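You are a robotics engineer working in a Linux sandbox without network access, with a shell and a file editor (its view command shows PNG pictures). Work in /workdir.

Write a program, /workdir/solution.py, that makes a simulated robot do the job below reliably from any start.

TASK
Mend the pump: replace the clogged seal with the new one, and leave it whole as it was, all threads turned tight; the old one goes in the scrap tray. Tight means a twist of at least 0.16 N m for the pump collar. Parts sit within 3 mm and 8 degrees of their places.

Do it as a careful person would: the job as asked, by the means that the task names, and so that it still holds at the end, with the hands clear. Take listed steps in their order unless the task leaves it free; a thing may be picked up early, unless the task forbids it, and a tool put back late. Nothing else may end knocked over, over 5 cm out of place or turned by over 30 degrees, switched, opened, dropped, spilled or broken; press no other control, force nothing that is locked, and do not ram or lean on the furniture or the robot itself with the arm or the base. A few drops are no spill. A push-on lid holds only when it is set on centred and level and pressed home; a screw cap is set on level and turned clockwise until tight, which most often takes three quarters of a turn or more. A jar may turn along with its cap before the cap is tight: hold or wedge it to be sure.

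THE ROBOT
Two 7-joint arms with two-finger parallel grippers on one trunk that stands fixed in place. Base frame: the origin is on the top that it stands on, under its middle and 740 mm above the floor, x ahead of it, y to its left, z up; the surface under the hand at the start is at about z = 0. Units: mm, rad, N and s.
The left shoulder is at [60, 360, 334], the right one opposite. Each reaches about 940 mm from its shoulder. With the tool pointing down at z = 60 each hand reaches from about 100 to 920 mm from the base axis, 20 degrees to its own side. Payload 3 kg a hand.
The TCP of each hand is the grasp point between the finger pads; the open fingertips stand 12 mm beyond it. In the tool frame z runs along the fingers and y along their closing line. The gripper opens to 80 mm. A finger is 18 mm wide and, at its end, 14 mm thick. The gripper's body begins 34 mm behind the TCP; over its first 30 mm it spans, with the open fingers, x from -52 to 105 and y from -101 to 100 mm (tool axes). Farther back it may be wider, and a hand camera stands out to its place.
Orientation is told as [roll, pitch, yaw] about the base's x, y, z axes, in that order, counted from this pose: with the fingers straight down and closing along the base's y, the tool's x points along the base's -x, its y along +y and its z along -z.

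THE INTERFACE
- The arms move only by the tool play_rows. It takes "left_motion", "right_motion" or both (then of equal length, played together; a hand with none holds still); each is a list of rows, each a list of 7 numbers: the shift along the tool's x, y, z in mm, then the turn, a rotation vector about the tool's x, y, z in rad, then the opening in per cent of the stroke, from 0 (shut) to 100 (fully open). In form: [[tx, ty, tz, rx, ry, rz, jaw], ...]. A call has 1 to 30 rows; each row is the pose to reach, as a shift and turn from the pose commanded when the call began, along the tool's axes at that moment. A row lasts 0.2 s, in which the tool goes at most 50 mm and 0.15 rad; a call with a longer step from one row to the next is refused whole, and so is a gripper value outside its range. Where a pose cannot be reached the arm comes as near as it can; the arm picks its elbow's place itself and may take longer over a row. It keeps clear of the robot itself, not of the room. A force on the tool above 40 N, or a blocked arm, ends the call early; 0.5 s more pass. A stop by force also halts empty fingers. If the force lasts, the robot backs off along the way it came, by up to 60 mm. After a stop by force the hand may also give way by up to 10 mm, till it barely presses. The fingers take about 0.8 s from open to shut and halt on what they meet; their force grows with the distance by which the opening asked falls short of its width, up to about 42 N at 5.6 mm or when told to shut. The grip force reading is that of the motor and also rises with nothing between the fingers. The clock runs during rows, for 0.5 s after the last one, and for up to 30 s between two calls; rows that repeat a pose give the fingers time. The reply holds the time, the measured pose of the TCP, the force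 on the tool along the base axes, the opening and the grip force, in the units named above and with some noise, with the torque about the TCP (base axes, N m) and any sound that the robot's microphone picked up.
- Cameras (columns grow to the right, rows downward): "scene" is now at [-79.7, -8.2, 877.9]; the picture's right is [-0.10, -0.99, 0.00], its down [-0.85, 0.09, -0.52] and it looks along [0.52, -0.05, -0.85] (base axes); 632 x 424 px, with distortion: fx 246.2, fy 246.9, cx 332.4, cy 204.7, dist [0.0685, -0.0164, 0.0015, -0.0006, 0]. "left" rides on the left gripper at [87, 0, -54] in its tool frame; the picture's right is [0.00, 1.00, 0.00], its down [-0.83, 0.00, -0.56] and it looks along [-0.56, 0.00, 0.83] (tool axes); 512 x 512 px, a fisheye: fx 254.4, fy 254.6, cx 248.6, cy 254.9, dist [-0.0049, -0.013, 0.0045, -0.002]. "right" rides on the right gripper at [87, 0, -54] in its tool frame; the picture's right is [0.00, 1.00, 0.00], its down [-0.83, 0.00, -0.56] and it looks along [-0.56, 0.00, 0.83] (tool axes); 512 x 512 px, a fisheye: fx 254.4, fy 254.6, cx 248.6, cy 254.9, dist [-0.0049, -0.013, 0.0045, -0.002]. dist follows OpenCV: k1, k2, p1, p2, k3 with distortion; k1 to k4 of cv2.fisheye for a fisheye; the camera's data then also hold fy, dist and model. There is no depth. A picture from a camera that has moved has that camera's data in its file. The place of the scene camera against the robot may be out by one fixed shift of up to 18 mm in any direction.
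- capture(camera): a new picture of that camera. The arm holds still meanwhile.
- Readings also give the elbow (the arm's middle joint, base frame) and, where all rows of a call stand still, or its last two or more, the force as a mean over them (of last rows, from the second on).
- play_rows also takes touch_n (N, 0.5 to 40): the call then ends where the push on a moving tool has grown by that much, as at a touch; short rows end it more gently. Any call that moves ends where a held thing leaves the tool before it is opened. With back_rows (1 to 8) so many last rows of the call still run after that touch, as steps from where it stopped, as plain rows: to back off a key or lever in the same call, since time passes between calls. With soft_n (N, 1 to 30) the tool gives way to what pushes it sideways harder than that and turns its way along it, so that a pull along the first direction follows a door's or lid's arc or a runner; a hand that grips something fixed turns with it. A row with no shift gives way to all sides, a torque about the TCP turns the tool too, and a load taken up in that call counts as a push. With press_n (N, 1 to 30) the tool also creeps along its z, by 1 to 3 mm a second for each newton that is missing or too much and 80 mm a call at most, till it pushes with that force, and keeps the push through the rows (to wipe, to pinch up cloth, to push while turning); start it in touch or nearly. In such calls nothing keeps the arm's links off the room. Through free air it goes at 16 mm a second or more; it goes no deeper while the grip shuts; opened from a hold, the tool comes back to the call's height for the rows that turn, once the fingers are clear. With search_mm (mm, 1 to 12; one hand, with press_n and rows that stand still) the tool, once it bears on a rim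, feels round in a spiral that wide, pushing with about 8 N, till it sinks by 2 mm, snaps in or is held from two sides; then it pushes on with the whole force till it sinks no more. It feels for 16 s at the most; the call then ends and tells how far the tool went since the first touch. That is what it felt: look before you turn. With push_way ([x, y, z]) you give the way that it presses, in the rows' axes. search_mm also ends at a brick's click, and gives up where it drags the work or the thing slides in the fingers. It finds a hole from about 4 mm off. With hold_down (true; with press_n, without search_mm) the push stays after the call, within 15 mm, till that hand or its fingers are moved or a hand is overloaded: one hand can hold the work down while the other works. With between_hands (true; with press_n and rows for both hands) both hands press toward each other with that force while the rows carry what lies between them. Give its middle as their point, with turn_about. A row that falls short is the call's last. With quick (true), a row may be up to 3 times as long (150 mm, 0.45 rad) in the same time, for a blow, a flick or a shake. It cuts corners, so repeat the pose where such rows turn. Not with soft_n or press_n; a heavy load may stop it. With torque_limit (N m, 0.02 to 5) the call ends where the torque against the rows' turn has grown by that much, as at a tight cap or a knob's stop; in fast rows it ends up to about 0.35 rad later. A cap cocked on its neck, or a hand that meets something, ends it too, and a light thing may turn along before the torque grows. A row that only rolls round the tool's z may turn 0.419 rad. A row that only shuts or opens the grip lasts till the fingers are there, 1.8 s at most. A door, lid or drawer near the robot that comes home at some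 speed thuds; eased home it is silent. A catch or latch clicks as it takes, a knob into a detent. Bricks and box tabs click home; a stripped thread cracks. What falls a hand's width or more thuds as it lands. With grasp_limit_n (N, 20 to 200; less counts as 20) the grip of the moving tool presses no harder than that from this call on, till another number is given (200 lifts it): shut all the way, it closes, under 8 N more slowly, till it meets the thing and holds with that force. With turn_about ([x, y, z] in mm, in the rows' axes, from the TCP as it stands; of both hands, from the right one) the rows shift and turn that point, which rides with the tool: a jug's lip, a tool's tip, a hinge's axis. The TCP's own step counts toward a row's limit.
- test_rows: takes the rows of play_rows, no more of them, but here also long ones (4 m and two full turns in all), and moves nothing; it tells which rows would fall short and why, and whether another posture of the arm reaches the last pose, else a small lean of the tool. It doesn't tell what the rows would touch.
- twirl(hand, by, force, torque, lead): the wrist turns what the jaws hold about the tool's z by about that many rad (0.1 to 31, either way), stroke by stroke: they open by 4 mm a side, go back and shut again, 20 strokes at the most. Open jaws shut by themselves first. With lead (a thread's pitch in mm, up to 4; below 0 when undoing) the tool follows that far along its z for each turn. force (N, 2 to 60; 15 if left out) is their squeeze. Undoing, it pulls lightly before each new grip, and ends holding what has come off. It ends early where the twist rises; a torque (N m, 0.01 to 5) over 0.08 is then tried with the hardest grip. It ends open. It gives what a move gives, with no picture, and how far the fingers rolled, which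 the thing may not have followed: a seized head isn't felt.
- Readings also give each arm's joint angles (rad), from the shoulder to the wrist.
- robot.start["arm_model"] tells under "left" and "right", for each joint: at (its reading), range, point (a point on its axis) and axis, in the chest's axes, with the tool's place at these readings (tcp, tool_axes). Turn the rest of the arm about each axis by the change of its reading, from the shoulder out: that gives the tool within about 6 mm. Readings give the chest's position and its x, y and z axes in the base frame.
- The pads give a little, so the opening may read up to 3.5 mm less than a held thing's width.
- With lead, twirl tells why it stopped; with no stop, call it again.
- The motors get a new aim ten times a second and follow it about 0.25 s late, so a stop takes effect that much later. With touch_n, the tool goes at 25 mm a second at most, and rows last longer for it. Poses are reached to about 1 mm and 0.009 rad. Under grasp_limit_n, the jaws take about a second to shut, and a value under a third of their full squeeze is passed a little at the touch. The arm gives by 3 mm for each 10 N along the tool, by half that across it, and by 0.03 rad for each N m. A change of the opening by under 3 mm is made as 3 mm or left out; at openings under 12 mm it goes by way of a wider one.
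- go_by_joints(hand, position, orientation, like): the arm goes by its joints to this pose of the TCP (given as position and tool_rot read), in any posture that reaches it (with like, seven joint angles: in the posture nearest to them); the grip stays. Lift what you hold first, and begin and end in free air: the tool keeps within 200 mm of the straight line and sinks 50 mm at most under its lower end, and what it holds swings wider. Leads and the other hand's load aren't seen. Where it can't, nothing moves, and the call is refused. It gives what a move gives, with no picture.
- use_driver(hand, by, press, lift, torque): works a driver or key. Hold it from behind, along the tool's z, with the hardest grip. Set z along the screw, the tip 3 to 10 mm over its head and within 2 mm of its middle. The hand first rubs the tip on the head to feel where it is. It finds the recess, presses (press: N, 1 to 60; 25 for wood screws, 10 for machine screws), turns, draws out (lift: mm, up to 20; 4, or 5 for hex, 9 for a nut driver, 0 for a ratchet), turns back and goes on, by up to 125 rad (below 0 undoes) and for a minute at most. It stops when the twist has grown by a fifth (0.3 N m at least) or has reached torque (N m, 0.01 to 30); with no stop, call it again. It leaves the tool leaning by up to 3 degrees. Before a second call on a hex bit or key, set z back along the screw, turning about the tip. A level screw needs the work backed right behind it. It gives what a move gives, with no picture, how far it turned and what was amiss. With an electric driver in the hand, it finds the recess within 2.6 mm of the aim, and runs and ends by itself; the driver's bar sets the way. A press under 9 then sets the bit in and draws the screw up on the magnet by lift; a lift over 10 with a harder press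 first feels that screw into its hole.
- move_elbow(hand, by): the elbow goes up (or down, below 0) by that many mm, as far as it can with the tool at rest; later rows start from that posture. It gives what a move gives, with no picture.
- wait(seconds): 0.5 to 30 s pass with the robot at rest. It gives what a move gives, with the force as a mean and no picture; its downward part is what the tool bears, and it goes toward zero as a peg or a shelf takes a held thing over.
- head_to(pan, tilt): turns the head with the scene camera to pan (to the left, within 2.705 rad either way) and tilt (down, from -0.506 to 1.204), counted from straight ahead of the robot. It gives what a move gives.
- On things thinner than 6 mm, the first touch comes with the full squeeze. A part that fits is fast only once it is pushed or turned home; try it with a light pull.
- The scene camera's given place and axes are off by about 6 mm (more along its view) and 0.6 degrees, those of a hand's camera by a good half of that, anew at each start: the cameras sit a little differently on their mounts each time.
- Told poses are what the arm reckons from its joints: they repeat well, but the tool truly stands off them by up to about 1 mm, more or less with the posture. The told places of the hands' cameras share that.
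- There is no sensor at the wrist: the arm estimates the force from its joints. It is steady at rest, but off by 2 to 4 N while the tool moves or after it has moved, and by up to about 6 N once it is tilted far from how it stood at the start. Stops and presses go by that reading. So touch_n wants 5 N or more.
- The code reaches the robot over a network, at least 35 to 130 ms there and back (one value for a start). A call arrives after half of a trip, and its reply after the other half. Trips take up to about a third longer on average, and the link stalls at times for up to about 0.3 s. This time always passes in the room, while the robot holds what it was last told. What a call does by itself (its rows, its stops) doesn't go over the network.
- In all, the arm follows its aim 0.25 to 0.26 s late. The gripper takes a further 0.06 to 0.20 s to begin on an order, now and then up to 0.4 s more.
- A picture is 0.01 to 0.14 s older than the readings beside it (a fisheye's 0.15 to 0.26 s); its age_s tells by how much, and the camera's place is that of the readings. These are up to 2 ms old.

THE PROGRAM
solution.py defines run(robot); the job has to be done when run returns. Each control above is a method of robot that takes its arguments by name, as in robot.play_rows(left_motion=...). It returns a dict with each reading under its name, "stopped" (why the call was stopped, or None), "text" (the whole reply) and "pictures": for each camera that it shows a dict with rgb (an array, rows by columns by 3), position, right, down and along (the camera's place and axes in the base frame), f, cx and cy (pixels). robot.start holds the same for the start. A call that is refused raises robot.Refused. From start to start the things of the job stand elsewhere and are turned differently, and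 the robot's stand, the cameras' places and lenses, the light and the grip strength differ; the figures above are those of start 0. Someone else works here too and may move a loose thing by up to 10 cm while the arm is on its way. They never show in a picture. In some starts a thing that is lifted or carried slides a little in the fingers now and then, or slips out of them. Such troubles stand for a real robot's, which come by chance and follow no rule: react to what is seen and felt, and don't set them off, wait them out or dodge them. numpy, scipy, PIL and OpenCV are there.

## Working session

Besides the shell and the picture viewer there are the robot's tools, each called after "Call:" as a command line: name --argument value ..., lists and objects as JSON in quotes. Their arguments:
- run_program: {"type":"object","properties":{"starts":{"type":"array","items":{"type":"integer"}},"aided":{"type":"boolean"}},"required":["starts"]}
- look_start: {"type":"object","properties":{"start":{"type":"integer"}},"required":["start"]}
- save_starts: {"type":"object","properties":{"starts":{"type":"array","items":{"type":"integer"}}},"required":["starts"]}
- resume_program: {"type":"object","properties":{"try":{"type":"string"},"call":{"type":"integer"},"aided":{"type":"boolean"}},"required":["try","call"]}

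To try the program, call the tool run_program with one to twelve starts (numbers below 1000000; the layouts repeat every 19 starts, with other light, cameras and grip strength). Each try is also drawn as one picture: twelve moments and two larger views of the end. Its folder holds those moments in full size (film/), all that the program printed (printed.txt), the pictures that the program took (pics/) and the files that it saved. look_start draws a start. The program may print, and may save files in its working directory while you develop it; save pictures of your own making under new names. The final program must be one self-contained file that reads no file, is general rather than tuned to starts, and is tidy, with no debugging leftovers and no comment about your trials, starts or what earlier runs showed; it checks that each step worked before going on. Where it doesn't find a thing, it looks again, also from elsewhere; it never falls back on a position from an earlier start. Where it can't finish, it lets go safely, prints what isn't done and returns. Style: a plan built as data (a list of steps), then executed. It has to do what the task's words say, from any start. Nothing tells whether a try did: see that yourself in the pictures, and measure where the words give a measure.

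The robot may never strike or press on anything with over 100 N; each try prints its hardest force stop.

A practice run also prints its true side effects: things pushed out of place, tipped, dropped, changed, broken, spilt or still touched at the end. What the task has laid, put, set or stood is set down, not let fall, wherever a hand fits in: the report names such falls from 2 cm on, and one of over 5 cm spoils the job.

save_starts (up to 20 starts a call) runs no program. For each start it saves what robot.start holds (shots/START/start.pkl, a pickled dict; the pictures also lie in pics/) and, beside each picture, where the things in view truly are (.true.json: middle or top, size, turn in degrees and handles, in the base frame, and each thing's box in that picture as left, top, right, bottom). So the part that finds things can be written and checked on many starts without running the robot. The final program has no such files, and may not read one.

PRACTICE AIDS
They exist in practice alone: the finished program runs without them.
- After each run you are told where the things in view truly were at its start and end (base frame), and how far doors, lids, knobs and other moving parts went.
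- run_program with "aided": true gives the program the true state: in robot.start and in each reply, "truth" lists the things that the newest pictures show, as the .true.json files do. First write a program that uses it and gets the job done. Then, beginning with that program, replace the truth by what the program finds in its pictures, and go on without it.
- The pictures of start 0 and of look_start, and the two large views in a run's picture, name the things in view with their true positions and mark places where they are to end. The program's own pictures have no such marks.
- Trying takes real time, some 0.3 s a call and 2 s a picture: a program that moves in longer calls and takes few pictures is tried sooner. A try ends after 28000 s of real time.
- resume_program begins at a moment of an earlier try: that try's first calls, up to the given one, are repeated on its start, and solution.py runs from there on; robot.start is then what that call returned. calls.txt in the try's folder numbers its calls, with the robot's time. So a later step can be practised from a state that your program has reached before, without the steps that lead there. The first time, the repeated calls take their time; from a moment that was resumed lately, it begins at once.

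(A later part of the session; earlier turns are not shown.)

Call:
run_program --starts '[223,224,225,226,227,228,229,230,231,232,233,234]' --aided true

```text
start 223: the program ran to its end; ended at 510 s after 310 calls; force stops 0; side effects: none; picture: runs/028_start223/film.png
truly, at the start (base frame, mm): new seal middle [166.0, -72.0, 8.0], turned -50.0 degrees; pump collar middle [120.0, 100.0, 100.0], turned -90.0 degrees; pump head middle [102.0, 100.0, 154.0], turned -90.0 degrees; scrap tray top [132.0, -172.0, 4.0], turned -21.0 degrees; pump leaflet middle [399.0, 36.0, 133.0], turned -97.0 degrees
truly, at the end (base frame, mm): new seal middle [120.0, 100.0, 109.0], turned -56.0 degrees; pump collar middle [120.0, 100.0, 100.0], turned -21.0 degrees; pump head middle [103.0, 100.0, 154.0], turned -91.0 degrees; clogged seal middle [129.0, -174.0, 12.0], turned 67.0 degrees; scrap tray top [132.0, -172.0, 4.0], turned -21.0 degrees
 510 The pump is mended.

start 224: the program ran to its end; ended at 522 s after 316 calls; force stops 0; side effects: none; picture: runs/028_start224/film.png
truly, at the start (base frame, mm): new seal middle [246.0, -9.0, 8.0], turned -35.0 degrees; pump collar middle [170.0, 100.0, 100.0], turned -90.0 degrees; pump head middle [152.0, 100.0, 154.0], turned -90.0 degrees; scrap tray top [200.0, -220.0, 4.0], turned -90.0 degrees; pump leaflet middle [463.0, -10.0, 133.0], turned -77.0 degrees
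truly, at the end (base frame, mm): new seal middle [170.0, 100.0, 109.0], turned -15.0 degrees; pump collar middle [170.0, 100.0, 100.0], turned -80.0 degrees; pump head middle [152.0, 100.0, 154.0], turned -90.0 degrees; clogged seal middle [203.0, -219.0, 12.0], turned -20.0 degrees; scrap tray top [200.0, -220.0, 4.0], turned -90.0 degrees
 522 The pump is mended.

start 225: the program ran to its end; ended at 544 s after 322 calls; force stops 0; side effects: none; picture: runs/028_start225/film.png
truly, at the start (base frame, mm): pump plunger middle [170.0, 150.0, 105.0], turned -90.0 degrees; new seal middle [108.0, -29.0, 8.0], turned 61.0 degrees; pump spring middle [170.0, 150.0, 131.0], turned -90.0 degrees; pump collar middle [170.0, 150.0, 100.0], turned -90.0 degrees; pump head middle [152.0, 150.0, 154.0], turned -90.0 degrees; scrap tray top [145.0, -147.0, 4.0], turned -19.0 degrees; pump leaflet middle [456.0, 84.0, 133.0], turned -90.0 degrees; green paint jug middle [170.0, 150.0, 46.0], turned -90.0 degrees
truly, at the end (base frame, mm): pump barrel middle [170.0, 150.0, 64.0], turned -91.0 degrees; pump plunger middle [170.0, 150.0, 105.0], turned -91.0 degrees; new seal middle [170.0, 150.0, 109.0], turned 77.0 degrees; pump spring middle [170.0, 151.0, 131.0], turned -146.0 degrees; pump collar middle [170.0, 150.0, 100.0], turned -123.0 degrees; pump head middle [152.0, 150.0, 154.0], turned -91.0 degrees; clogged seal middle [147.0, -149.0, 12.0], turned 86.0 degrees; scrap tray top [145.0, -147.0, 4.0], turned -19.0 degrees
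 544 The pump is mended.

start 226: the program ran to its end; ended at 548 s after 333 calls; force stops 0; side effects: none; picture: runs/028_start226/film.png
truly, at the start (base frame, mm): new seal middle [136.0, -55.0, 8.0], turned 124.0 degrees; pump collar middle [120.0, 100.0, 100.0], turned -90.0 degrees; pump head middle [102.0, 100.0, 154.0], turned -90.0 degrees; scrap tray top [150.0, -220.0, 4.0], turned -90.0 degrees; pump leaflet middle [402.0, 53.0, 133.0], turned -79.0 degrees
truly, at the end (base frame, mm): pump collar middle [120.0, 100.0, 100.0], turned -17.0 degrees; pump head middle [102.0, 100.0, 154.0], turned -90.0 degrees; clogged seal middle [153.0, -217.0, 12.0], turned 81.0 degrees; scrap tray top [150.0, -220.0, 4.0], turned -90.0 degrees
 548 The pump is mended.

start 227: the program ran to its end; ended at 531 s after 326 calls; force stops 0; side effects: none; picture: runs/028_start227/film.png
truly, at the start (base frame, mm): new seal middle [128.0, 0.0, 8.0], turned -46.0 degrees; pump collar middle [170.0, 150.0, 100.0], turned -90.0 degrees; pump head middle [152.0, 150.0, 154.0], turned -90.0 degrees; scrap tray top [200.0, -170.0, 4.0], turned -90.0 degrees; pump leaflet middle [460.0, 69.0, 133.0], turned -94.0 degrees
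truly, at the end (base frame, mm): pump plunger middle [170.0, 150.0, 105.0], turned -86.0 degrees; new seal middle [170.0, 150.0, 109.0], turned -97.0 degrees; pump spring middle [169.0, 150.0, 131.0], turned -41.0 degrees; pump collar middle [170.0, 150.0, 100.0], turned -33.0 degrees; pump head middle [152.0, 150.0, 154.0], turned -90.0 degrees; clogged seal middle [200.0, -168.0, 12.0], turned -1.0 degrees; scrap tray top [200.0, -170.0, 4.0], turned -90.0 degrees
 134 set the spring aside: the spring slipped out of the fingers
 531 The pump is mended.

start 228: the program ran to its end; ended at 531 s after 330 calls; force stops 0; side effects: none; picture: runs/028_start228/film.png
truly, at the start (base frame, mm): new seal middle [139.0, -52.0, 8.0], turned 20.0 degrees; pump collar middle [120.0, 100.0, 100.0], turned -90.0 degrees; pump head middle [102.0, 100.0, 154.0], turned -90.0 degrees; scrap tray top [150.0, -220.0, 4.0], turned -90.0 degrees; pump leaflet middle [409.0, 199.0, 133.0], turned -87.0 degrees
truly, at the end (base frame, mm): new seal middle [120.0, 100.0, 109.0], turned 4.0 degrees; pump collar middle [120.0, 100.0, 100.0], turned -117.0 degrees; pump head middle [102.0, 100.0, 154.0], turned -90.0 degrees; clogged seal middle [149.0, -220.0, 12.0], turned 7.0 degrees; scrap tray top [150.0, -220.0, 4.0], turned -90.0 degrees; pump leaflet middle [409.0, 199.0, 133.0], turned -87.0 degrees
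 531 The pump is mended.

start 229: the program ran to its end; ended at 574 s after 335 calls; force stops 0; side effects: none; picture: runs/028_start229/film.png
truly, at the start (base frame, mm): new seal middle [207.0, -168.0, 8.0], turned -105.0 degrees; pump collar middle [170.0, 50.0, 100.0], turned -90.0 degrees; pump head middle [152.0, 50.0, 154.0], turned -90.0 degrees; scrap tray top [200.0, -270.0, 4.0], turned -90.0 degrees; pump leaflet middle [367.0, 84.0, 133.0], turned -87.0 degrees; scrap tray middle [200.0, -270.0, 13.0], turned -90.0 degrees
truly, at the end (base frame, mm): pump spring middle [170.0, 50.0, 131.0], turned -79.0 degrees; pump collar middle [170.0, 50.0, 100.0], turned -167.0 degrees; pump head middle [152.0, 52.0, 154.0], turned -94.0 degrees; clogged seal middle [204.0, -270.0, 12.0], turned -10.0 degrees; scrap tray top [200.0, -270.0, 4.0], turned -90.0 degrees
 301 fit the new seal: the new seal has been moved
 574 The pump is mended.

start 230: the program ran to its end; ended at 542 s after 324 calls; force stops 0; side effects: none; picture: runs/028_start230/film.png
truly, at the start (base frame, mm): new seal middle [245.0, -29.0, 8.0], turned -154.0 degrees; pump collar middle [170.0, 100.0, 100.0], turned -90.0 degrees; pump head middle [152.0, 100.0, 154.0], turned -90.0 degrees; scrap tray top [205.0, -137.0, 4.0], turned 97.0 degrees; pump leaflet middle [434.0, 31.0, 133.0], turned -85.0 degrees; scrap tray middle [205.0, -137.0, 13.0], turned 97.0 degrees
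truly, at the end (base frame, mm): new seal middle [170.0, 100.0, 109.0], turned -146.0 degrees; pump collar middle [170.0, 100.0, 100.0], turned -32.0 degrees; pump head middle [152.0, 100.0, 154.0], turned -90.0 degrees; clogged seal middle [203.0, -140.0, 12.0], turned 69.0 degrees; scrap tray top [205.0, -137.0, 4.0], turned 97.0 degrees
 542 The pump is mended.

start 231: the program ran to its end; ended at 611 s after 355 calls; force stops 0; side effects: none; picture: runs/028_start231/film.png
truly, at the start (base frame, mm): pump plunger middle [170.0, 150.0, 105.0], turned -90.0 degrees; new seal middle [162.0, -59.0, 8.0], turned -179.0 degrees; pump spring middle [170.0, 150.0, 131.0], turned -90.0 degrees; pump collar middle [170.0, 150.0, 100.0], turned -90.0 degrees; pump head middle [152.0, 150.0, 154.0], turned -90.0 degrees; scrap tray top [166.0, -143.0, 4.0], turned -180.0 degrees; pump leaflet middle [359.0, 87.0, 133.0], turned -93.0 degrees
truly, at the end (base frame, mm): pump plunger middle [170.0, 150.0, 105.0], turned -89.0 degrees; new seal middle [170.0, 150.0, 109.0], turned -80.0 degrees; pump spring middle [170.0, 150.0, 131.0], turned -125.0 degrees; pump collar middle [170.0, 150.0, 100.0], turned -45.0 degrees; pump head middle [152.0, 150.0, 154.0], turned -90.0 degrees; clogged seal middle [166.0, -144.0, 12.0], turned 130.0 degrees; scrap tray top [166.0, -143.0, 4.0], turned -180.0 degrees
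 611 The pump is mended.

start 232: the program ran to its end; ended at 630 s after 390 calls; force stops 0; side effects: none; picture: runs/028_start232/film.png
truly, at the start (base frame, mm): new seal middle [119.0, 24.0, 8.0], turned 4.0 degrees; pump collar middle [70.0, 150.0, 100.0], turned -90.0 degrees; pump head middle [52.0, 150.0, 154.0], turned -90.0 degrees; scrap tray top [100.0, -170.0, 4.0], turned -90.0 degrees; pump leaflet middle [281.0, 241.0, 133.0], turned -92.0 degrees
truly, at the end (base frame, mm): new seal middle [70.0, 150.0, 109.0], turned -12.0 degrees; pump collar middle [70.0, 150.0, 100.0], turned -81.0 degrees; pump head middle [52.0, 150.0, 154.0], turned -91.0 degrees; clogged seal middle [101.0, -169.0, 12.0], turned 111.0 degrees; scrap tray top [100.0, -170.0, 4.0], turned -90.0 degrees; pump leaflet middle [281.0, 241.0, 133.0], turned -92.0 degrees
 630 The pump is mended.

start 233: the program ran to its end; ended at 647 s after 379 calls; force stops 0; side effects: none; picture: runs/028_start233/film.png
truly, at the start (base frame, mm): new seal middle [179.0, -12.0, 8.0], turned 19.0 degrees; pump collar middle [170.0, 150.0, 100.0], turned -90.0 degrees; pump head middle [152.0, 150.0, 154.0], turned -90.0 degrees; scrap tray top [138.0, -142.0, 4.0], turned -21.0 degrees; pump leaflet middle [447.0, 143.0, 133.0], turned -107.0 degrees; green paint jug middle [170.0, 150.0, 46.0], turned -90.0 degrees
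truly, at the end (base frame, mm): pump plunger middle [170.0, 150.0, 105.0], turned -88.0 degrees; new seal middle [170.0, 150.0, 109.0], turned 18.0 degrees; pump spring middle [384.0, -217.0, 9.0], turned 175.0 degrees; pump collar middle [170.0, 150.0, 100.0], turned -136.0 degrees; pump head middle [280.0, 268.0, 11.0], turned -18.0 degrees; clogged seal middle [139.0, -145.0, 12.0], turned 92.0 degrees; scrap tray top [138.0, -142.0, 4.0], turned -21.0 degrees
 122 pull the head off: the head does not come off
 557 put the spring back: the spring slipped out of the fingers
 581 put the spring back: the fingers closed to 22 mm on the spring
 595 put the spring back: the fingers closed to 27 mm on the spring
 609 put the spring back: the fingers closed to 27 mm on the spring
 624 put the spring back: the fingers closed to 22 mm on the spring
 638 put the spring back: the fingers closed to 22 mm on the spring
 647 Not done: put the spring back; press the head on; check the spout; take the hands clear

start 234: the program ran to its end; ended at 698 s after 463 calls; force stops 0; side effects: none; picture: runs/028_start234/film.png
truly, at the start (base frame, mm): new seal middle [140.0, -11.0, 8.0], turned 129.0 degrees; pump collar middle [120.0, 200.0, 100.0], turned -90.0 degrees; pump head middle [102.0, 200.0, 154.0], turned -90.0 degrees; scrap tray top [150.0, -120.0, 4.0], turned -90.0 degrees; pump leaflet middle [324.0, 182.0, 133.0], turned -94.0 degrees; green paint jug middle [120.0, 200.0, 46.0], turned -90.0 degrees
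truly, at the end (base frame, mm): new seal middle [120.0, 200.0, 109.0], turned 136.0 degrees; pump collar middle [120.0, 200.0, 100.0], turned -86.0 degrees; pump head middle [102.0, 199.0, 154.0], turned -88.0 degrees; clogged seal middle [149.0, -119.0, 12.0], turned 29.0 degrees; scrap tray top [150.0, -120.0, 4.0], turned -90.0 degrees
 698 The pump is mended.
```

```bash
cd /workdir; show(){ echo "== $1"; cut -c1-215 runs/$1/log.txt | grep -v "glance.*[0-9]$" | awk -v a=$2 -v b=$3 '($1>=a && $1<=b)'; }; show 027_start216 455 550; show 028_start233 40 200;  show 028_start233 540 582; show 027_start218 135 180; show 027_start218 335 385; grep -B6 -A3 "40 N\|force" runs/027_start211/log.txt | cut -c1-250
```

```text
== 027_start216
 465    spin -4.01 of -4.00 True [119.9  99.2 119.4] [0.01, 0.08, 0.05] [3.9, 0.7, -0.2] z 83.3
 476    | play_rows stopped in row 22 (right hand): the torque grew by the amount asked; the commanded pose is now the measured one
 476    spin -2.93 of -4.00 False [118.9  99.1 118.6] [0.02, 0.1, 0.0] [0.4, -0.4, 0.9] z 81.3
 482    | play_rows stopped in row 3 (right hand): the torque grew by the amount asked; the commanded pose is now the measured one
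 482    spin -0.02 of -0.50 False [118.2  99.4 118.5] [0.08, 0.21, 0.01] [0.7, -0.2, 1.1] z 80.0
 487    | play_rows stopped in row 3 (right hand): the torque grew by the amount asked; the commanded pose is now the measured one
 487    spin -0.00 of -0.50 False [118.2  99.3 118.5] [0.04, 0.19, -0.22] [1.2, 0.1, 1.4] z 80.0
 489 turn the collar tight: done
 492   station right [165.  226.9  16. ] [-65.   0.   0.]
 496    see #35 right spring True [165.5 226.3   0. ] shift [ 0.5 -0.6  0. ] err [-0.5  0.3  0. ]  [0.73] 
 501    lower right to 16.0: -0.4 [0.8, -0.1, 0.6]
 503    width 17.0
 506   station right [118.8  99.4 135.7] [-70.  -0.   0.]
 510    see #37 right jug True [119.7 100.    0. ] shift [0.8 0.8 0. ] err [-0.3 -0.   0. ] yaw -5.0 [0.5] held err [-0.6  1.3 14.3]
 514    lower right to 135.7: +14.3 [-1.2, -0.4, -0.1]
 519    lower right to 135.7: +14.0 [2.1, 2.0, 1.8]
 525    lower right to 135.7: +13.9 [0.7, -0.8, 0.7]
 530    lower right to 135.7: +36.3 [1.8, 0.5, 0.5]
 536    lower right to 135.7: +12.8 [1.3, -0.1, 0.8]
 540   station right [149.9 -29.9  15.7] [-45.  -0.   0.]
 547    lower right to 15.7: +12.5 [1.1, -1.2, 1.9]
 547 put the spring back: something is in the way of the spring
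 550   station right [119.5 100.1 135.7] [-55.  -0.   0.]
== 028_start233
  53   station left [209.3 189.6  84.5] [-120.  -45.  -45.]
  58   station right [169.4 150.  161.5] [-139.    0.    0.]
  65    see #7 right head True [171.  150.7   0. ] shift [1.6 0.6 0. ] err [1.  0.7 0. ] yaw 179.3 [0.58] 
  71    lower right to 161.5: -0.4 [1.3, 0.2, 2.2]
  72    width 32.6
  80    lower left to 81.5: +7.8 [-0.5, 1.0, 2.8]
  90    | play_rows stopped in row 4 (right hand): the held thing left the tool; the commanded pose is now the measured one
  97    tug ('right', 'left', 22) False [170.3 150.7 196.4]
 113    tug ('right', 'left', 30) False [170.3 150.9 221.9]
 120    lower right to 161.5: +20.9 [0.7, 0.6, 2.9]
 122 pull the head off: the head does not come off
 145   station left [210.8 190.8  84.1] [-120.  -58.  -45.]
 150   station right [171.  150.7 161.5] [-156.    0.    0.]
 157    see #9 right head False [171.  150.7   0. ] shift [0. 0. 0.] err [1.  0.7 0. ] yaw 179.3 [0.2] 
 162    lower right to 161.5: +0.1 [-0.1, -0.1, 2.5]
 164    width 34.0
 172    lower left to 81.1: +7.5 [-1.4, 0.6, 3.3]
 180    | play_rows heard: pop
 180    tug ('right', 'left', 22) True [171.4 151.4 180.9]
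 184 pull the head off: done
 189   station right [285.  285.1  18.6] [-85.   0.  -0.]
 198    lower right to 18.6: -4.0 [1.7, -0.6, 3.6]
== 028_start233
 540   station right [ 375.5 -193.8   16. ] [20.  0.  0.]
 547    see #38 right spring True [ 374.8 -194.6    0. ] shift [-0.7 -0.9  0. ] err [0.8 0.4 0. ]  [0.73] 
 552    lower right to 16.0: +0.1 [1.2, -0.3, 2.1]
 553    width 17.0
 556    | play_rows stopped in row 7 (right hand): the held thing left the tool; the commanded pose is now the measured one
 557 put the spring back: the spring slipped out of the fingers
 559   station right [ 374.7 -195.2  120. ] [180.   0.   0.]
 567    see #40 right spring True [ 382.7 -215.8    0. ] shift [  8.  -20.6   0. ] err [-1.3  0.2  1. ] TILT 90  [0.7] 
 570   station right [ 382.7 -215.8   16. ] [-175.    0.    0.]
 573    see #42 right spring True [ 383.5 -216.1    0. ] shift [ 0.8 -0.3  0. ] err [-0.5 -0.1  1. ] TILT 90  [0.55, 0.55, 0.21, 0.21] 
 578    lower right to 16.0: +0.1 [0.9, -0.4, 2.9]
 581 put the spring back: the fingers closed to 22 mm on the spring
== 027_start218
 137    see #11 right spring True [120.1  99.8   0. ] shift [-0.5 -0.4  0. ] err [ 0.1 -0.2  0. ] yaw 132.4 [0.63] 
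 142    lower right to 136.0: +0.4 [0.5, -0.1, 0.5]
 144    width 17.5
 147   station right [ 315.  -179.9   16.4] [110.  -0.   0.]
 163    lower right to 16.4: +13.6 [-0.5, 0.1, -1.2]
 163 set the spring aside: something is in the way of the spring
 166   station right [ 389.9 -330.    16.4] [170.  -0.   0.]
 172    lower right to 16.4: +11.9 [0.0, -0.5, -0.6]
 176    see #14 right spring True [ 391.2 -330.3    0. ] shift [ 0.8 -0.2  0. ] err [ 2.2 -0.3  0. ]  [0.72] 
 176 set the spring aside: done
 179   station right [120.1  99.8 121. ] [-135.    0.    0.]
== 027_start218
 347    see #24 right new seal True [ 5.4 99.9  0. ] shift [-0.5 -2.4  0. ] err [0.4 0.9 0. ]  [0.99] 
 352    lower right to 20.0: -0.2 [3.3, 0.2, 1.8]
 353    width 24.5
 356   station right [121.  100.7 120.8] [-110.  -51.    0.]
 356    REFUSED go_by_joints right [-59. 101. 159.] it found no way there; nothing moved
 360    REFUSED go_by_joints right [-59. 101. 159.] it found no way there; nothing moved
 360    REFUSED go_by_joints right [-42. 102. 133.] it found no way there; nothing moved
 360    REFUSED go_by_joints right [-22. 102. 125.] it found no way there; nothing moved
 360    REFUSED go_by_joints right [-23. 102. 116.] it found no way there; nothing moved
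 363    REFUSED go_by_joints right [-23. 102. 116.] it found no way there; nothing moved
 365    REFUSED go_by_joints right [-119.   86.  324.] it found no way there; nothing moved
 365    REFUSED go_by_joints right [-103.   86.  247.] it found no way there; nothing moved
 365    REFUSED go_by_joints right [-93.  84. 210.] it found no way there; nothing moved
 365 fit the new seal: there is no free way for the right arm
 366   station right [120.9 100.7 120.8] [-105.  -51.    0.]
 382    see #27 right jug True [120.8  99.9   0. ] shift [-0.1 -0.4  0. ] err [ 0.8 -0.1  0. ] yaw 132.4 [0.39] held err [ 0.4 -0.   0. ]
  53   station right [169.8  99.3 161.5] [-151.    0.    0.]
  63    see #7 right head True [170.7  99.4   0. ] shift [1.  0.1 0. ] err [ 0.7 -0.6  0. ] yaw 179.6 [0.39] 
  68    lower right to 161.5: +0.6 [-1.9, 0.2, 0.7]
  69    width 32.6
  76    lower left to 81.9: +6.9 [-0.2, -0.5, -2.1]
  87    | play_rows heard: pop
  87    | play_rows stopped in row 4 (left hand): the force on the tool passed its limit at 40 N (the readings are from after the stop); the commanded pose is now the measured one
  87    tug ('right', 'left', 22) True [170.4 100.9 182.6]
  91 pull the head off: done
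  98    glance leaflet 0.21 new seal 0.00 tray 0.11
```

```bash
cd /workdir; for r in 027_start221 027_start222 028_start229 026_start207; do echo == $r; grep " head \|jug True\|pressed" runs/$r/log.txt | grep "head\|#5 \|pressed\|yaw.*yaw\|err.*yaw -\?[0-9]\.[0-9]$" | cut -c1-200; done
```

```text
== 027_start221
  27    see #5 right jug True [170.5  50.    0. ] shift [4.5 6.8 0. ] err [ 0.5 -0.   0. ] yaw 179.7 [0.54] 
  59    see #7 right head True [170.9  49.8   0. ] shift [ 0.4 -0.2  0. ] err [ 0.9 -0.2  0. ] yaw 179.8 [0.56] 
  87 pull the head off: done
 113    see #9 right head True [ 419.9 -209.8    0. ] shift [-0.2 -0.4  0. ] err [ 0.6 -0.5  0. ] yaw -1.4 yaw 109.6 [0.66] 
 113 set the head aside: done
 517    see #40 right head True [ 419.8 -208.9    0. ] shift [-0.1  0.9  0. ] err [0.5 0.5 0. ] yaw -1.3 yaw 109.7 [0.57] 
 551    pressed True [171.3  50.7 142.3]
 556    see #43 right head True [170.1  49.8   0. ] shift [-0.6  0.1  0. ] err [ 0.1 -0.2  0. ] yaw 175.3 [0.56] 
 556 press the head on: done
== 027_start222
  29    see #5 right jug True [169.7 150.5   0. ] shift [-14.5  -6.7   0. ] err [-0.3  0.5  0. ] yaw 179.1 [0.59] 
  66    see #7 right head True [170.  149.9   0. ] shift [ 0.3 -0.6  0. ] err [-0.  -0.1  0. ] yaw 179.5 [0.43] 
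  94 pull the head off: done
 122    see #9 right head True [ 329.8 -194.7    0. ] shift [-0.2  0.3  0. ] err [-0.1  0.2  0. ] yaw 0.3 yaw -102.7 [0.66] 
 122 set the head aside: done
 497    see #41 right head True [ 329.3 -195.8    0. ] shift [-0.5 -1.1  0. ] err [-0.7 -0.9  0. ] yaw -0.1 yaw -103.1 [0.6] 
 529    pressed True [170.1 151.4 143.6]
 532    see #44 right head True [169.2 150.4   0. ] shift [-1.   0.2  0. ] err [-0.8  0.4  0. ] yaw 185.1 [0.57] 
 532 press the head on: done
== 028_start229
  29    see #5 right jug True [169.6  49.4   0. ] shift [1.  4.2 0. ] err [-0.4 -0.6  0. ] yaw 180.4 [0.46] 
  61    see #7 left head True [171.2  48.6   0. ] shift [ 1.7 -0.7  0. ] err [ 1.2 -1.4  0. ] yaw 180.3 [0.41] 
  91 pull the head off: done
 110    see #9 left head True [ 119.9 -135.6    0. ] shift [ 0.1 -0.3  0. ] err [-0.1 -1.4  0. ] yaw 0.3 yaw 100.3 [0.61] 
 110 set the head aside: done
 531    see #42 left head True [ 120.2 -135.8    0. ] shift [ 0.3 -0.2  0. ] err [ 0.2 -1.5  0. ] yaw -0.1 yaw 99.9 [0.63] 
 562    pressed True [171.7  49.  142.5]
 566    see #45 left head True [170.9  49.2   0. ] shift [-0.1 -0.5  0. ] err [ 0.9 -0.8  0. ] yaw -184.5 [0.42] 
 566 press the head on: done
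== 026_start207
  26    see #5 right jug True [120.5 100.3   0. ] shift [-9.7  7.   0. ] err [0.5 0.3 0. ] yaw 179.8 [0.51] 
  69    see #7 right head True [120.7 100.3   0. ] shift [0.2 0.1 0. ] err [0.7 0.3 0. ] yaw 179.9 [0.36] 
  96 pull the head off: done
 116    see #9 right head True [225.7 -45.6   0. ] shift [ 0.2 -0.7  0. ] err [1.2 0.1 0. ] yaw -1.6 yaw 182.4 [0.4, 0.4, 0.27, 0.23] 
 116 set the head aside: done
 501    see #40 right head True [226.  -45.4   0. ] shift [0.3 0.2 0. ] err [1.5 0.4 0. ] yaw -0.9 yaw 183.1 [0.47, 0.47, 0.27, 0.22] 
 530    pressed True [120.3 101.4 144. ]
 534    see #43 right head True [121.3  99.7   0. ] shift [ 1.4 -0.9  0. ] err [ 1.3 -0.3  0. ] yaw -178.0 [0.42] 
 534 press the head on: done
```

```bash
cd /workdir; ls; wc -l src/*.py; cat mk.sh; cat src/a_head.py src/b_arm.py src/c_room.py
```

```text
__pycache__
dev
mk.sh
pics
runs
shots
solution.py
src
start0
tmp
   86 src/a_head.py
  132 src/b_arm.py
  121 src/c_room.py
  344 src/d_plan.py
  142 src/e_body.py
  281 src/f1_view.py
  120 src/f2_eyes.py
   78 src/f_aided.py
  449 src/g_job.py
   81 src/z_dev.py
 1834 total
#!/bin/bash
cd /workdir; cat src/a_head.py src/b_arm.py src/c_room.py src/d_plan.py src/e_body.py src/f1_view.py src/f2_eyes.py src/g_job.py "$@" > solution.py; python3 -m py_compile solution.py && wc -l solution.py
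"""Mend the pump: take it apart, scrap the clogged seal, fit the new one and rebuild it.

Lengths are in mm, angles in rad and forces in N; places are in the robot's base frame.
"""
import itertools
import math
from contextlib import suppress
from dataclasses import dataclass, field, replace
from functools import cached_property

import cv2
import numpy as np
from scipy.spatial.transform import Rotation

HANDS = ("left", "right")
UP = np.array([0.0, 0.0, 1.0])
DEG = math.pi / 180


class Trouble(Exception):
    """A step did not work; the text says how."""


# ------------------------------------------------------------------ geometry

def unit(v):
    v = np.asarray(v, float)
    return v / np.linalg.norm(v, axis=-1, keepdims=True)


def wrap(angle):
    return (angle + math.pi) % math.tau - math.pi


def turned(vector):
    return Rotation.from_rotvec(vector).as_matrix()


def about_z(angle):
    return turned(np.multiply.outer(angle, UP))


def heading(axes):
    """The way that the first of the axes points, seen from above."""
    return math.atan2(axes[1, 0], axes[0, 0])


def facing(yaw, pitch=0.0, roll=0.0):
    """Tool axes with the camera toward yaw; pitch lowers the camera, roll slants the closing line."""
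    angles = np.stack(np.broadcast_arrays(pitch, roll, yaw), -1)
    return Rotation.from_euler("yxz", angles).as_matrix() * [1, -1, -1]


def combinations(*values):
    return np.array(list(itertools.product(*values)), float).T


def box_distance(points, middle, half, yaw=0.0, rounding=0.0):
    out = np.abs((points - middle) @ about_z(yaw)) - half + rounding
    return np.linalg.norm(np.maximum(out, 0), axis=-1) + np.minimum(out.max(-1), 0) - rounding


def rod_distance(points, start, end, radius):
    way = np.subtract(end, start)
    share = np.clip((points - start) @ way / (way @ way), 0, 1)
    return np.linalg.norm(points - start - share[..., None] * way, axis=-1) - radius


def column_distance(points, place, radius, top):
    side = np.hypot(points[..., 0] - place[0], points[..., 1] - place[1]) - radius
    above = points[..., 2] - top
    return np.hypot(np.maximum(side, 0), np.maximum(above, 0)) + np.minimum(np.maximum(side, above), 0)


def gaps(balls, others):
    """Least gap between each set of balls (x, y, z, radius) and each of the other sets."""
    flat = others.reshape(-1, 4).astype(np.float32)
    least = []
    for chunk in np.array_split(balls.astype(np.float32), 1 + len(balls) * len(others) // 400):
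        own = chunk.reshape(-1, 4)
        square = (own[:, :3] ** 2).sum(1)[:, None] + (flat[:, :3] ** 2).sum(1) - 2 * own[:, :3] @ flat[:, :3].T
        gap = np.sqrt(np.maximum(square, 0)) - own[:, 3:] - flat[:, 3]
        least.append(gap.reshape(len(chunk), balls.shape[1], len(others), others.shape[1]).min((1, 3)))
    return np.concatenate(least)


# ------------------------------------------------------------------ the arms

GRIPPER = np.array(
    [(x, y, z, 20) for x in (-11, 11) for y in np.linspace(-83, 83, 7) for z in (-53, -86)]
    + [(-37, y, z, 16) for y in (-6, 6) for z in (-57, -70)]
    + [(48, 0, -76, 12), (68, 0, -72, 13), (88, 0, -62, 20), (97, 0, -67, 20)]
    + [(0, y, -137, 33) for y in (-62, 62)], float)
FINGER = np.array([(0, 7, 3, 9), (0, 11, -10, 11), (0, 16, -24, 12)], float)
JOINT_SPARE = np.array([0.15, 0.15, 0.15, 0.07, 0.15, 0.12, 0.15])


def gripper_balls(opening):
    """The gripper as balls in the tool's axes; the fingers come last."""
    finger = FINGER + [0, opening / 2, 0, 0]
    return np.vstack([GRIPPER, finger, finger * [1, -1, 1, 1]])


def posed(balls, position, axes):
    """Balls given in the tool's axes, for each of the tool's poses."""
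    middles = balls[:, :3] @ axes.swapaxes(-1, -2) + position[:, None]
    return np.concatenate([middles, np.broadcast_to(balls[:, 3:], middles.shape[:2] + (1,))], -1)


class Arm:
    """Kinematics and outline of one arm; the methods take a batch of postures."""

    def __init__(self, model, chest):
        self.at, self.range = np.array(model["at"]), np.array(model["range"])
        self.point, self.axis = np.array(model["point"]) + chest, unit(model["axis"])
        self.tcp = np.array(model["tcp"]) + chest
        self.axes = Rotation.from_matrix(np.array(model["tool_axes"]).T).as_matrix()
        self.crosses = [np.cross(np.eye(3), axis) for axis in self.axis]
        self.shoulder, upper, elbow, wrist = self.point[1:5]
        self.side = np.sign(self.shoulder[1])
        upper = unit(upper - self.shoulder)
        fore = self.axis[4] * np.sign(self.axis[4] @ (wrist - elbow))
        inward, tool = -self.side * self.axis[5], self.axes[:, 2]
        rods = [
            (1, self.shoulder, -230 * UP, -60 * UP, 62, 4),
            (2, self.shoulder, -72 * self.axis[1], 72 * self.axis[1], 60, 3),
            (2, self.shoulder, 70 * upper, 230 * upper, 60, 4),
            (3, elbow, -62 * self.axis[3], 62 * self.axis[3], 58, 3),
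            (4, wrist, -330 * fore, -210 * fore, 58, 3),
            (5, wrist, 55 * inward - 170 * fore, 75 * inward - 110 * fore, 36, 2),
            (5, wrist, 85 * inward - 60 * fore, 85 * inward, 42, 2),
            (6, wrist, 45 * inward, 0 * inward, 52, 2),
            (6, self.tcp, -259 * tool, -259 * tool, 42, 1),
            (6, self.tcp, -217 * tool, -140 * tool, 48, 3)]
        self.link = np.array([rod[0] for rod in rods for _ in range(rod[-1])])
        self.middle = np.vstack([at + np.linspace(a, b, n) for _, at, a, b, _, n in rods])
        self.radius = np.array([radius for *_, radius, n in rods for _ in range(n)], float)

    def frames(self, q):
        axes, origins = np.empty((len(q), 8, 3, 3)), np.zeros((len(q), 8, 3))
        axes[:, 0] = np.eye(3)
        for i, cross in enumerate(self.crosses):
            angle = (q[:, i] - self.at[i])[:, None, None]
            axes[:, i + 1] = axes[:, i] @ (np.eye(3) + np.sin(angle) * cross + (1 - np.cos(angle)) * (cross @ cross))
            origins[:, i + 1] = origins[:, i] + (axes[:, i] - axes[:, i + 1]) @ self.point[i]
        return axes, origins

    def tool(self, q):
        axes, origins = self.frames(q)
        return axes[:, 7] @ self.tcp + origins[:, 7], axes[:, 7] @ self.axes

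    def balls(self, q, hand):
        """The outline of the arm, followed by the given balls that ride on its tool."""
        axes, origins = self.frames(q)
        middles = np.einsum("nkij,kj->nki", axes[:, self.link], self.middle) + origins[:, self.link]
        arm = np.concatenate([middles, np.broadcast_to(self.radius[:, None], middles.shape[:2] + (1,))], -1)
        return np.concatenate([arm, posed(hand, axes[:, 7] @ self.tcp + origins[:, 7], axes[:, 7] @ self.axes)], 1)

    def spare(self, q):
        """How far the joints stay from the limits that are kept to."""
        return (np.minimum(q - self.range[:, 0], self.range[:, 1] - q) - JOINT_SPARE).min(-1)

    def solve(self, position, axes, q, rounds=8, keep=None):
        """Move the postures q to the poses by the least joint motion; tell which got there.

        With keep, the joints stay that much inside the limits that are kept to.
        """
        q, error = np.array(q, float), np.full(len(q), np.inf)
        position, axes = np.broadcast_to(position, (len(q), 3)), np.broadcast_to(axes, (len(q), 3, 3))
        inside = JOINT_SPARE + (-np.inf if keep is None else keep)
        low, high = self.range[:, 0] + inside, self.range[:, 1] - inside
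        busy = np.arange(len(q))
        for _ in range(rounds):
            links, origins = self.frames(q[busy])
            tcp = links[:, 7] @ self.tcp + origins[:, 7]
            twist = Rotation.from_matrix(axes[busy] @ (links[:, 7] @ self.axes).swapaxes(1, 2)).as_rotvec()
            miss = np.hstack([(position[busy] - tcp) / 300, twist])
            error[busy] = np.abs(miss).max(1)
            ways = np.einsum("nkij,kj->nki", links[:, :7], self.axis)
            points = np.einsum("nkij,kj->nki", links[:, :7], self.point) + origins[:, :7]
            jacobian = np.concatenate([np.cross(ways, tcp[:, None] - points) / 300, ways], 2)
            for _ in range(1 if keep is None else 2):
                square = jacobian.swapaxes(1, 2) @ jacobian + 3e-4 * np.eye(6)
                step = (jacobian @ np.linalg.solve(square, miss[..., None]))[..., 0]
                jacobian[((q[busy] <= low) & (step < 0)) | ((q[busy] >= high) & (step > 0))] = 0
            step *= 0.45 / np.maximum(np.abs(step).max(1, keepdims=True), 0.45)
            q[busy] = np.clip(q[busy] + step, low, high)
            busy = busy[error[busy] > 1e-3]
            if not len(busy):
                break
        return q, error < 2e-3

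    def postures(self, position, axes, random):
        """One posture for each pose, sought from a random elbow and wrist."""
        n = len(axes)
        wrist = position - 207 * axes[:, :, 2] - self.shoulder
        heading = -self.side * np.arctan2(wrist[:, 1], wrist[:, 0])
        swing = random.normal(0, 0.6, n)
        roll = np.where(random.random(n) < 0.6, random.normal(0, 0.6, n), random.uniform(-2.6, 2.6, n))
        q = np.column_stack([heading + swing, random.normal(0, 0.3, n), -swing, np.full(n, 2.6),
                             roll, 0.9 - 0.25 * np.abs(roll), np.zeros(n)])
        left = self.tool(q)[1].swapaxes(1, 2) @ axes
        spin = np.arctan2(left[:, 1, 0] - left[:, 0, 1], left[:, 0, 0] + left[:, 1, 1])
        centre = self.range[6].mean()
        q[:, 6] = centre + wrap(spin * (self.axis[6] @ self.axes[:, 2]) - centre + random.normal(0, 0.3, n))
        return self.solve(position, axes, q, rounds=30, keep=0.06)

    def follow(self, q, shift, spin=0.0, steps=4):
        """The postures along a straight shift and a turn about the vertical, and where they are sound."""
        position, axes = self.tool(q)
        path, sound = [q], [np.ones(len(q), bool)]
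        for share in np.linspace(0, 1, steps + 1)[1:]:
            q, there = self.solve(position + share * shift, about_z(share * spin) @ axes, q)
            sound.append(sound[-1] & there & (self.spare(q) > 0) & (np.abs(q - path[-1]).max(1) < 0.8))
            path.append(q)
        return np.stack(path, 1), np.stack(sound, 1)


# ------------------------------------------------------------------ the things

@dataclass(frozen=True)
class Part:
    """A round part of the pump; its heights count from its underside."""
    rings: tuple         # (radius, from, to) of each cylinder that it is made of, and of circles on its top
    grip: float          # height of the TCP in a grasp
    seat: float          # height of its underside over the table when it is in the pump
    squeeze: float
    proud: float = 0.0   # how much higher it rests there before it is pressed or turned home
    spout: float = 0.0   # how far a spout stands out from the axis

    @property
    def radius(self):
        return max(ring[0] for ring in self.rings)

    @property
    def height(self):
        return self.rings[-1][2]

    @property
    def opening(self):
        return 2 * self.radius + 16


SEAL = Part(((8.5, 0, 6), (13, 6, 16), (5.3, 16, 16)), grip=20.0, seat=101, squeeze=20)
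PARTS = {
    "head": Part(((14.2, 0, 16), (17.2, 16, 19.5), (15.4, 22, 22)), grip=18.5, seat=143, squeeze=200,
                 proud=6.5, spout=52),
    "spring": Part(((9, 0, 22),), grip=16.0, seat=120, squeeze=20),
    "collar": Part(((22, 0, 40), (5.5, 40, 40)), grip=41.0, seat=80, squeeze=200, proud=9.0),
    "old seal": SEAL,
    "new seal": SEAL,
}
BARREL = ((17.5, 91, 92.5), (12, 92.5, 107), (9.5, 107, 107),    # flange, tube and bore
          (5, 100, 143), (2.8, 152, 152))                        # plunger and its tip
JUG_HALF = np.array([55, 55, 36.0])
TRAY_HALF, TRAY_FLOOR = np.array([55, 45, 12.5]), 4.0
LEAFLET_WIDTH, LEAFLET_DEPTH, LEAFLET_HEIGHT, LEAFLET_LEAN = 420.0, 193.0, 265.0, 30 * DEG
PLUNGER_TOP, PLUNGER_PLAY = 152.0, 28.0
CLEAR = PLUNGER_TOP + 22  # from this height on, fingers and parts may travel over the pump
PANEL_BEHIND = 450.0     # the bench's back panel stands this far beyond the jug, which is bolted down
LEAD = 3.0 / math.tau    # how far the collar's thread rises for each rad


@dataclass
class Thing:
    place: np.ndarray    # the middle of its underside
    yaw: float = 0.0

    @property
    def site(self):
        """What a part stands on."""
        return "pump" if self.place[2] > 50 else "tray" if self.place[2] > 2 else "table"


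@dataclass
class Room:
    """What stands where, and how much room that leaves."""
    things: dict = field(default_factory=dict)

    def without(self, name):
        return Room({key: thing for key, thing in self.things.items() if key != name})

    def floor(self, place):
        """The place on the table, or in the tray, that lies under the given one."""
        place = place * [1, 1, 0]
        return place + TRAY_FLOOR * UP * (self.distances("tray", place + TRAY_HALF * UP) < -12)

    def distances(self, name, points):
        """Distance of the points from one thing, less the berth that it is given."""
        place, yaw = self.things[name].place, self.things[name].yaw
        if name == "jug":
            body = box_distance(points, place + JUG_HALF * UP, JUG_HALF, yaw, 10)
            frame = box_distance(points, place, (64, 64, 18), yaw)
            tabs = box_distance(points, place, (14, 84, 6), yaw)
            return np.min([body, frame, tabs, column_distance(points, place, 30, 78)], 0) - 4
        if name == "plunger":
            return np.minimum(column_distance(points, place, 22, 120), column_distance(points, place, 5, PLUNGER_TOP))
        if name == "tray":
            return box_distance(points, place + TRAY_HALF * UP, TRAY_HALF, yaw) - 6
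        if name == "leaflet":
            x, y, z = np.moveaxis((points - place) @ about_z(yaw), -1, 0)
            face = z * math.sin(LEAFLET_LEAN) - (x + LEAFLET_DEPTH / 2) * math.cos(LEAFLET_LEAN)
            out = np.stack([face, np.abs(y) - LEAFLET_WIDTH / 2, z - LEAFLET_HEIGHT, x - LEAFLET_DEPTH / 2], -1)
            out = np.concatenate([out[..., :1], np.linalg.norm(np.maximum(out[..., 1:], 0), axis=-1, keepdims=True)], -1)
            beyond = np.maximum(-LEAFLET_DEPTH / 2 - x, 0)
            return np.max([out[..., 0], np.hypot(out[..., 1], beyond)], 0) - 16
        if name == "panel":
            return place[0] - points[..., 0] - 15
        if name == "unseen":
            return points[..., 2] - place[2]
        part = PARTS[name]
        top = place + part.height * UP
        distance = column_distance(points, place, part.radius, top[2])
        if part.spout:
            tip = top + about_z(yaw) @ [part.spout - 5, 0, -5]
            distance = np.minimum(distance, rod_distance(points, top - 5 * UP, tip, 7))
        return distance - 4

    @staticmethod
    def robot_distance(points):
        """Distance from the camera post and the feet of the arms."""
        side = np.abs(points * [0, 1, 0]) + points * [1, 0, 1]
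        return np.min([box_distance(side, (0, 0, 92), (70, 28, 13)), box_distance(side, (0, 0, 40), (42, 37, 48)),
                       column_distance(side, (0, 0), 51, 40), rod_distance(side, (-8, 0, 100), (-160, 0, 820), 21),
                       rod_distance(side, (-160, 0, 850), (-110, 0, 860), 80),
                       box_distance(side, (20, 360, 0), (115, 95, 22), rounding=15),
                       column_distance(side, (60, 360), 96, 147),
                       box_distance(side, (20, 360, 0), (110, 78, 110), rounding=45)], 0) - 10

    def slack(self, balls, touch=(), loose=0):
        """Room to spare between each set of balls and each thing; the last `loose` balls may meet those in touch."""
        points, radii = balls[..., :3], balls[..., 3]
        spare = {name: self.distances(name, points) for name in self.things}
        spare.update(table=points[..., 2] - 2, robot=self.robot_distance(points))
        for name in set(touch) & set(spare):
            spare[name][:, balls.shape[1] - loose:] = np.inf
        return np.column_stack([(distance - radii).min(1) for distance in spare.values()])
```

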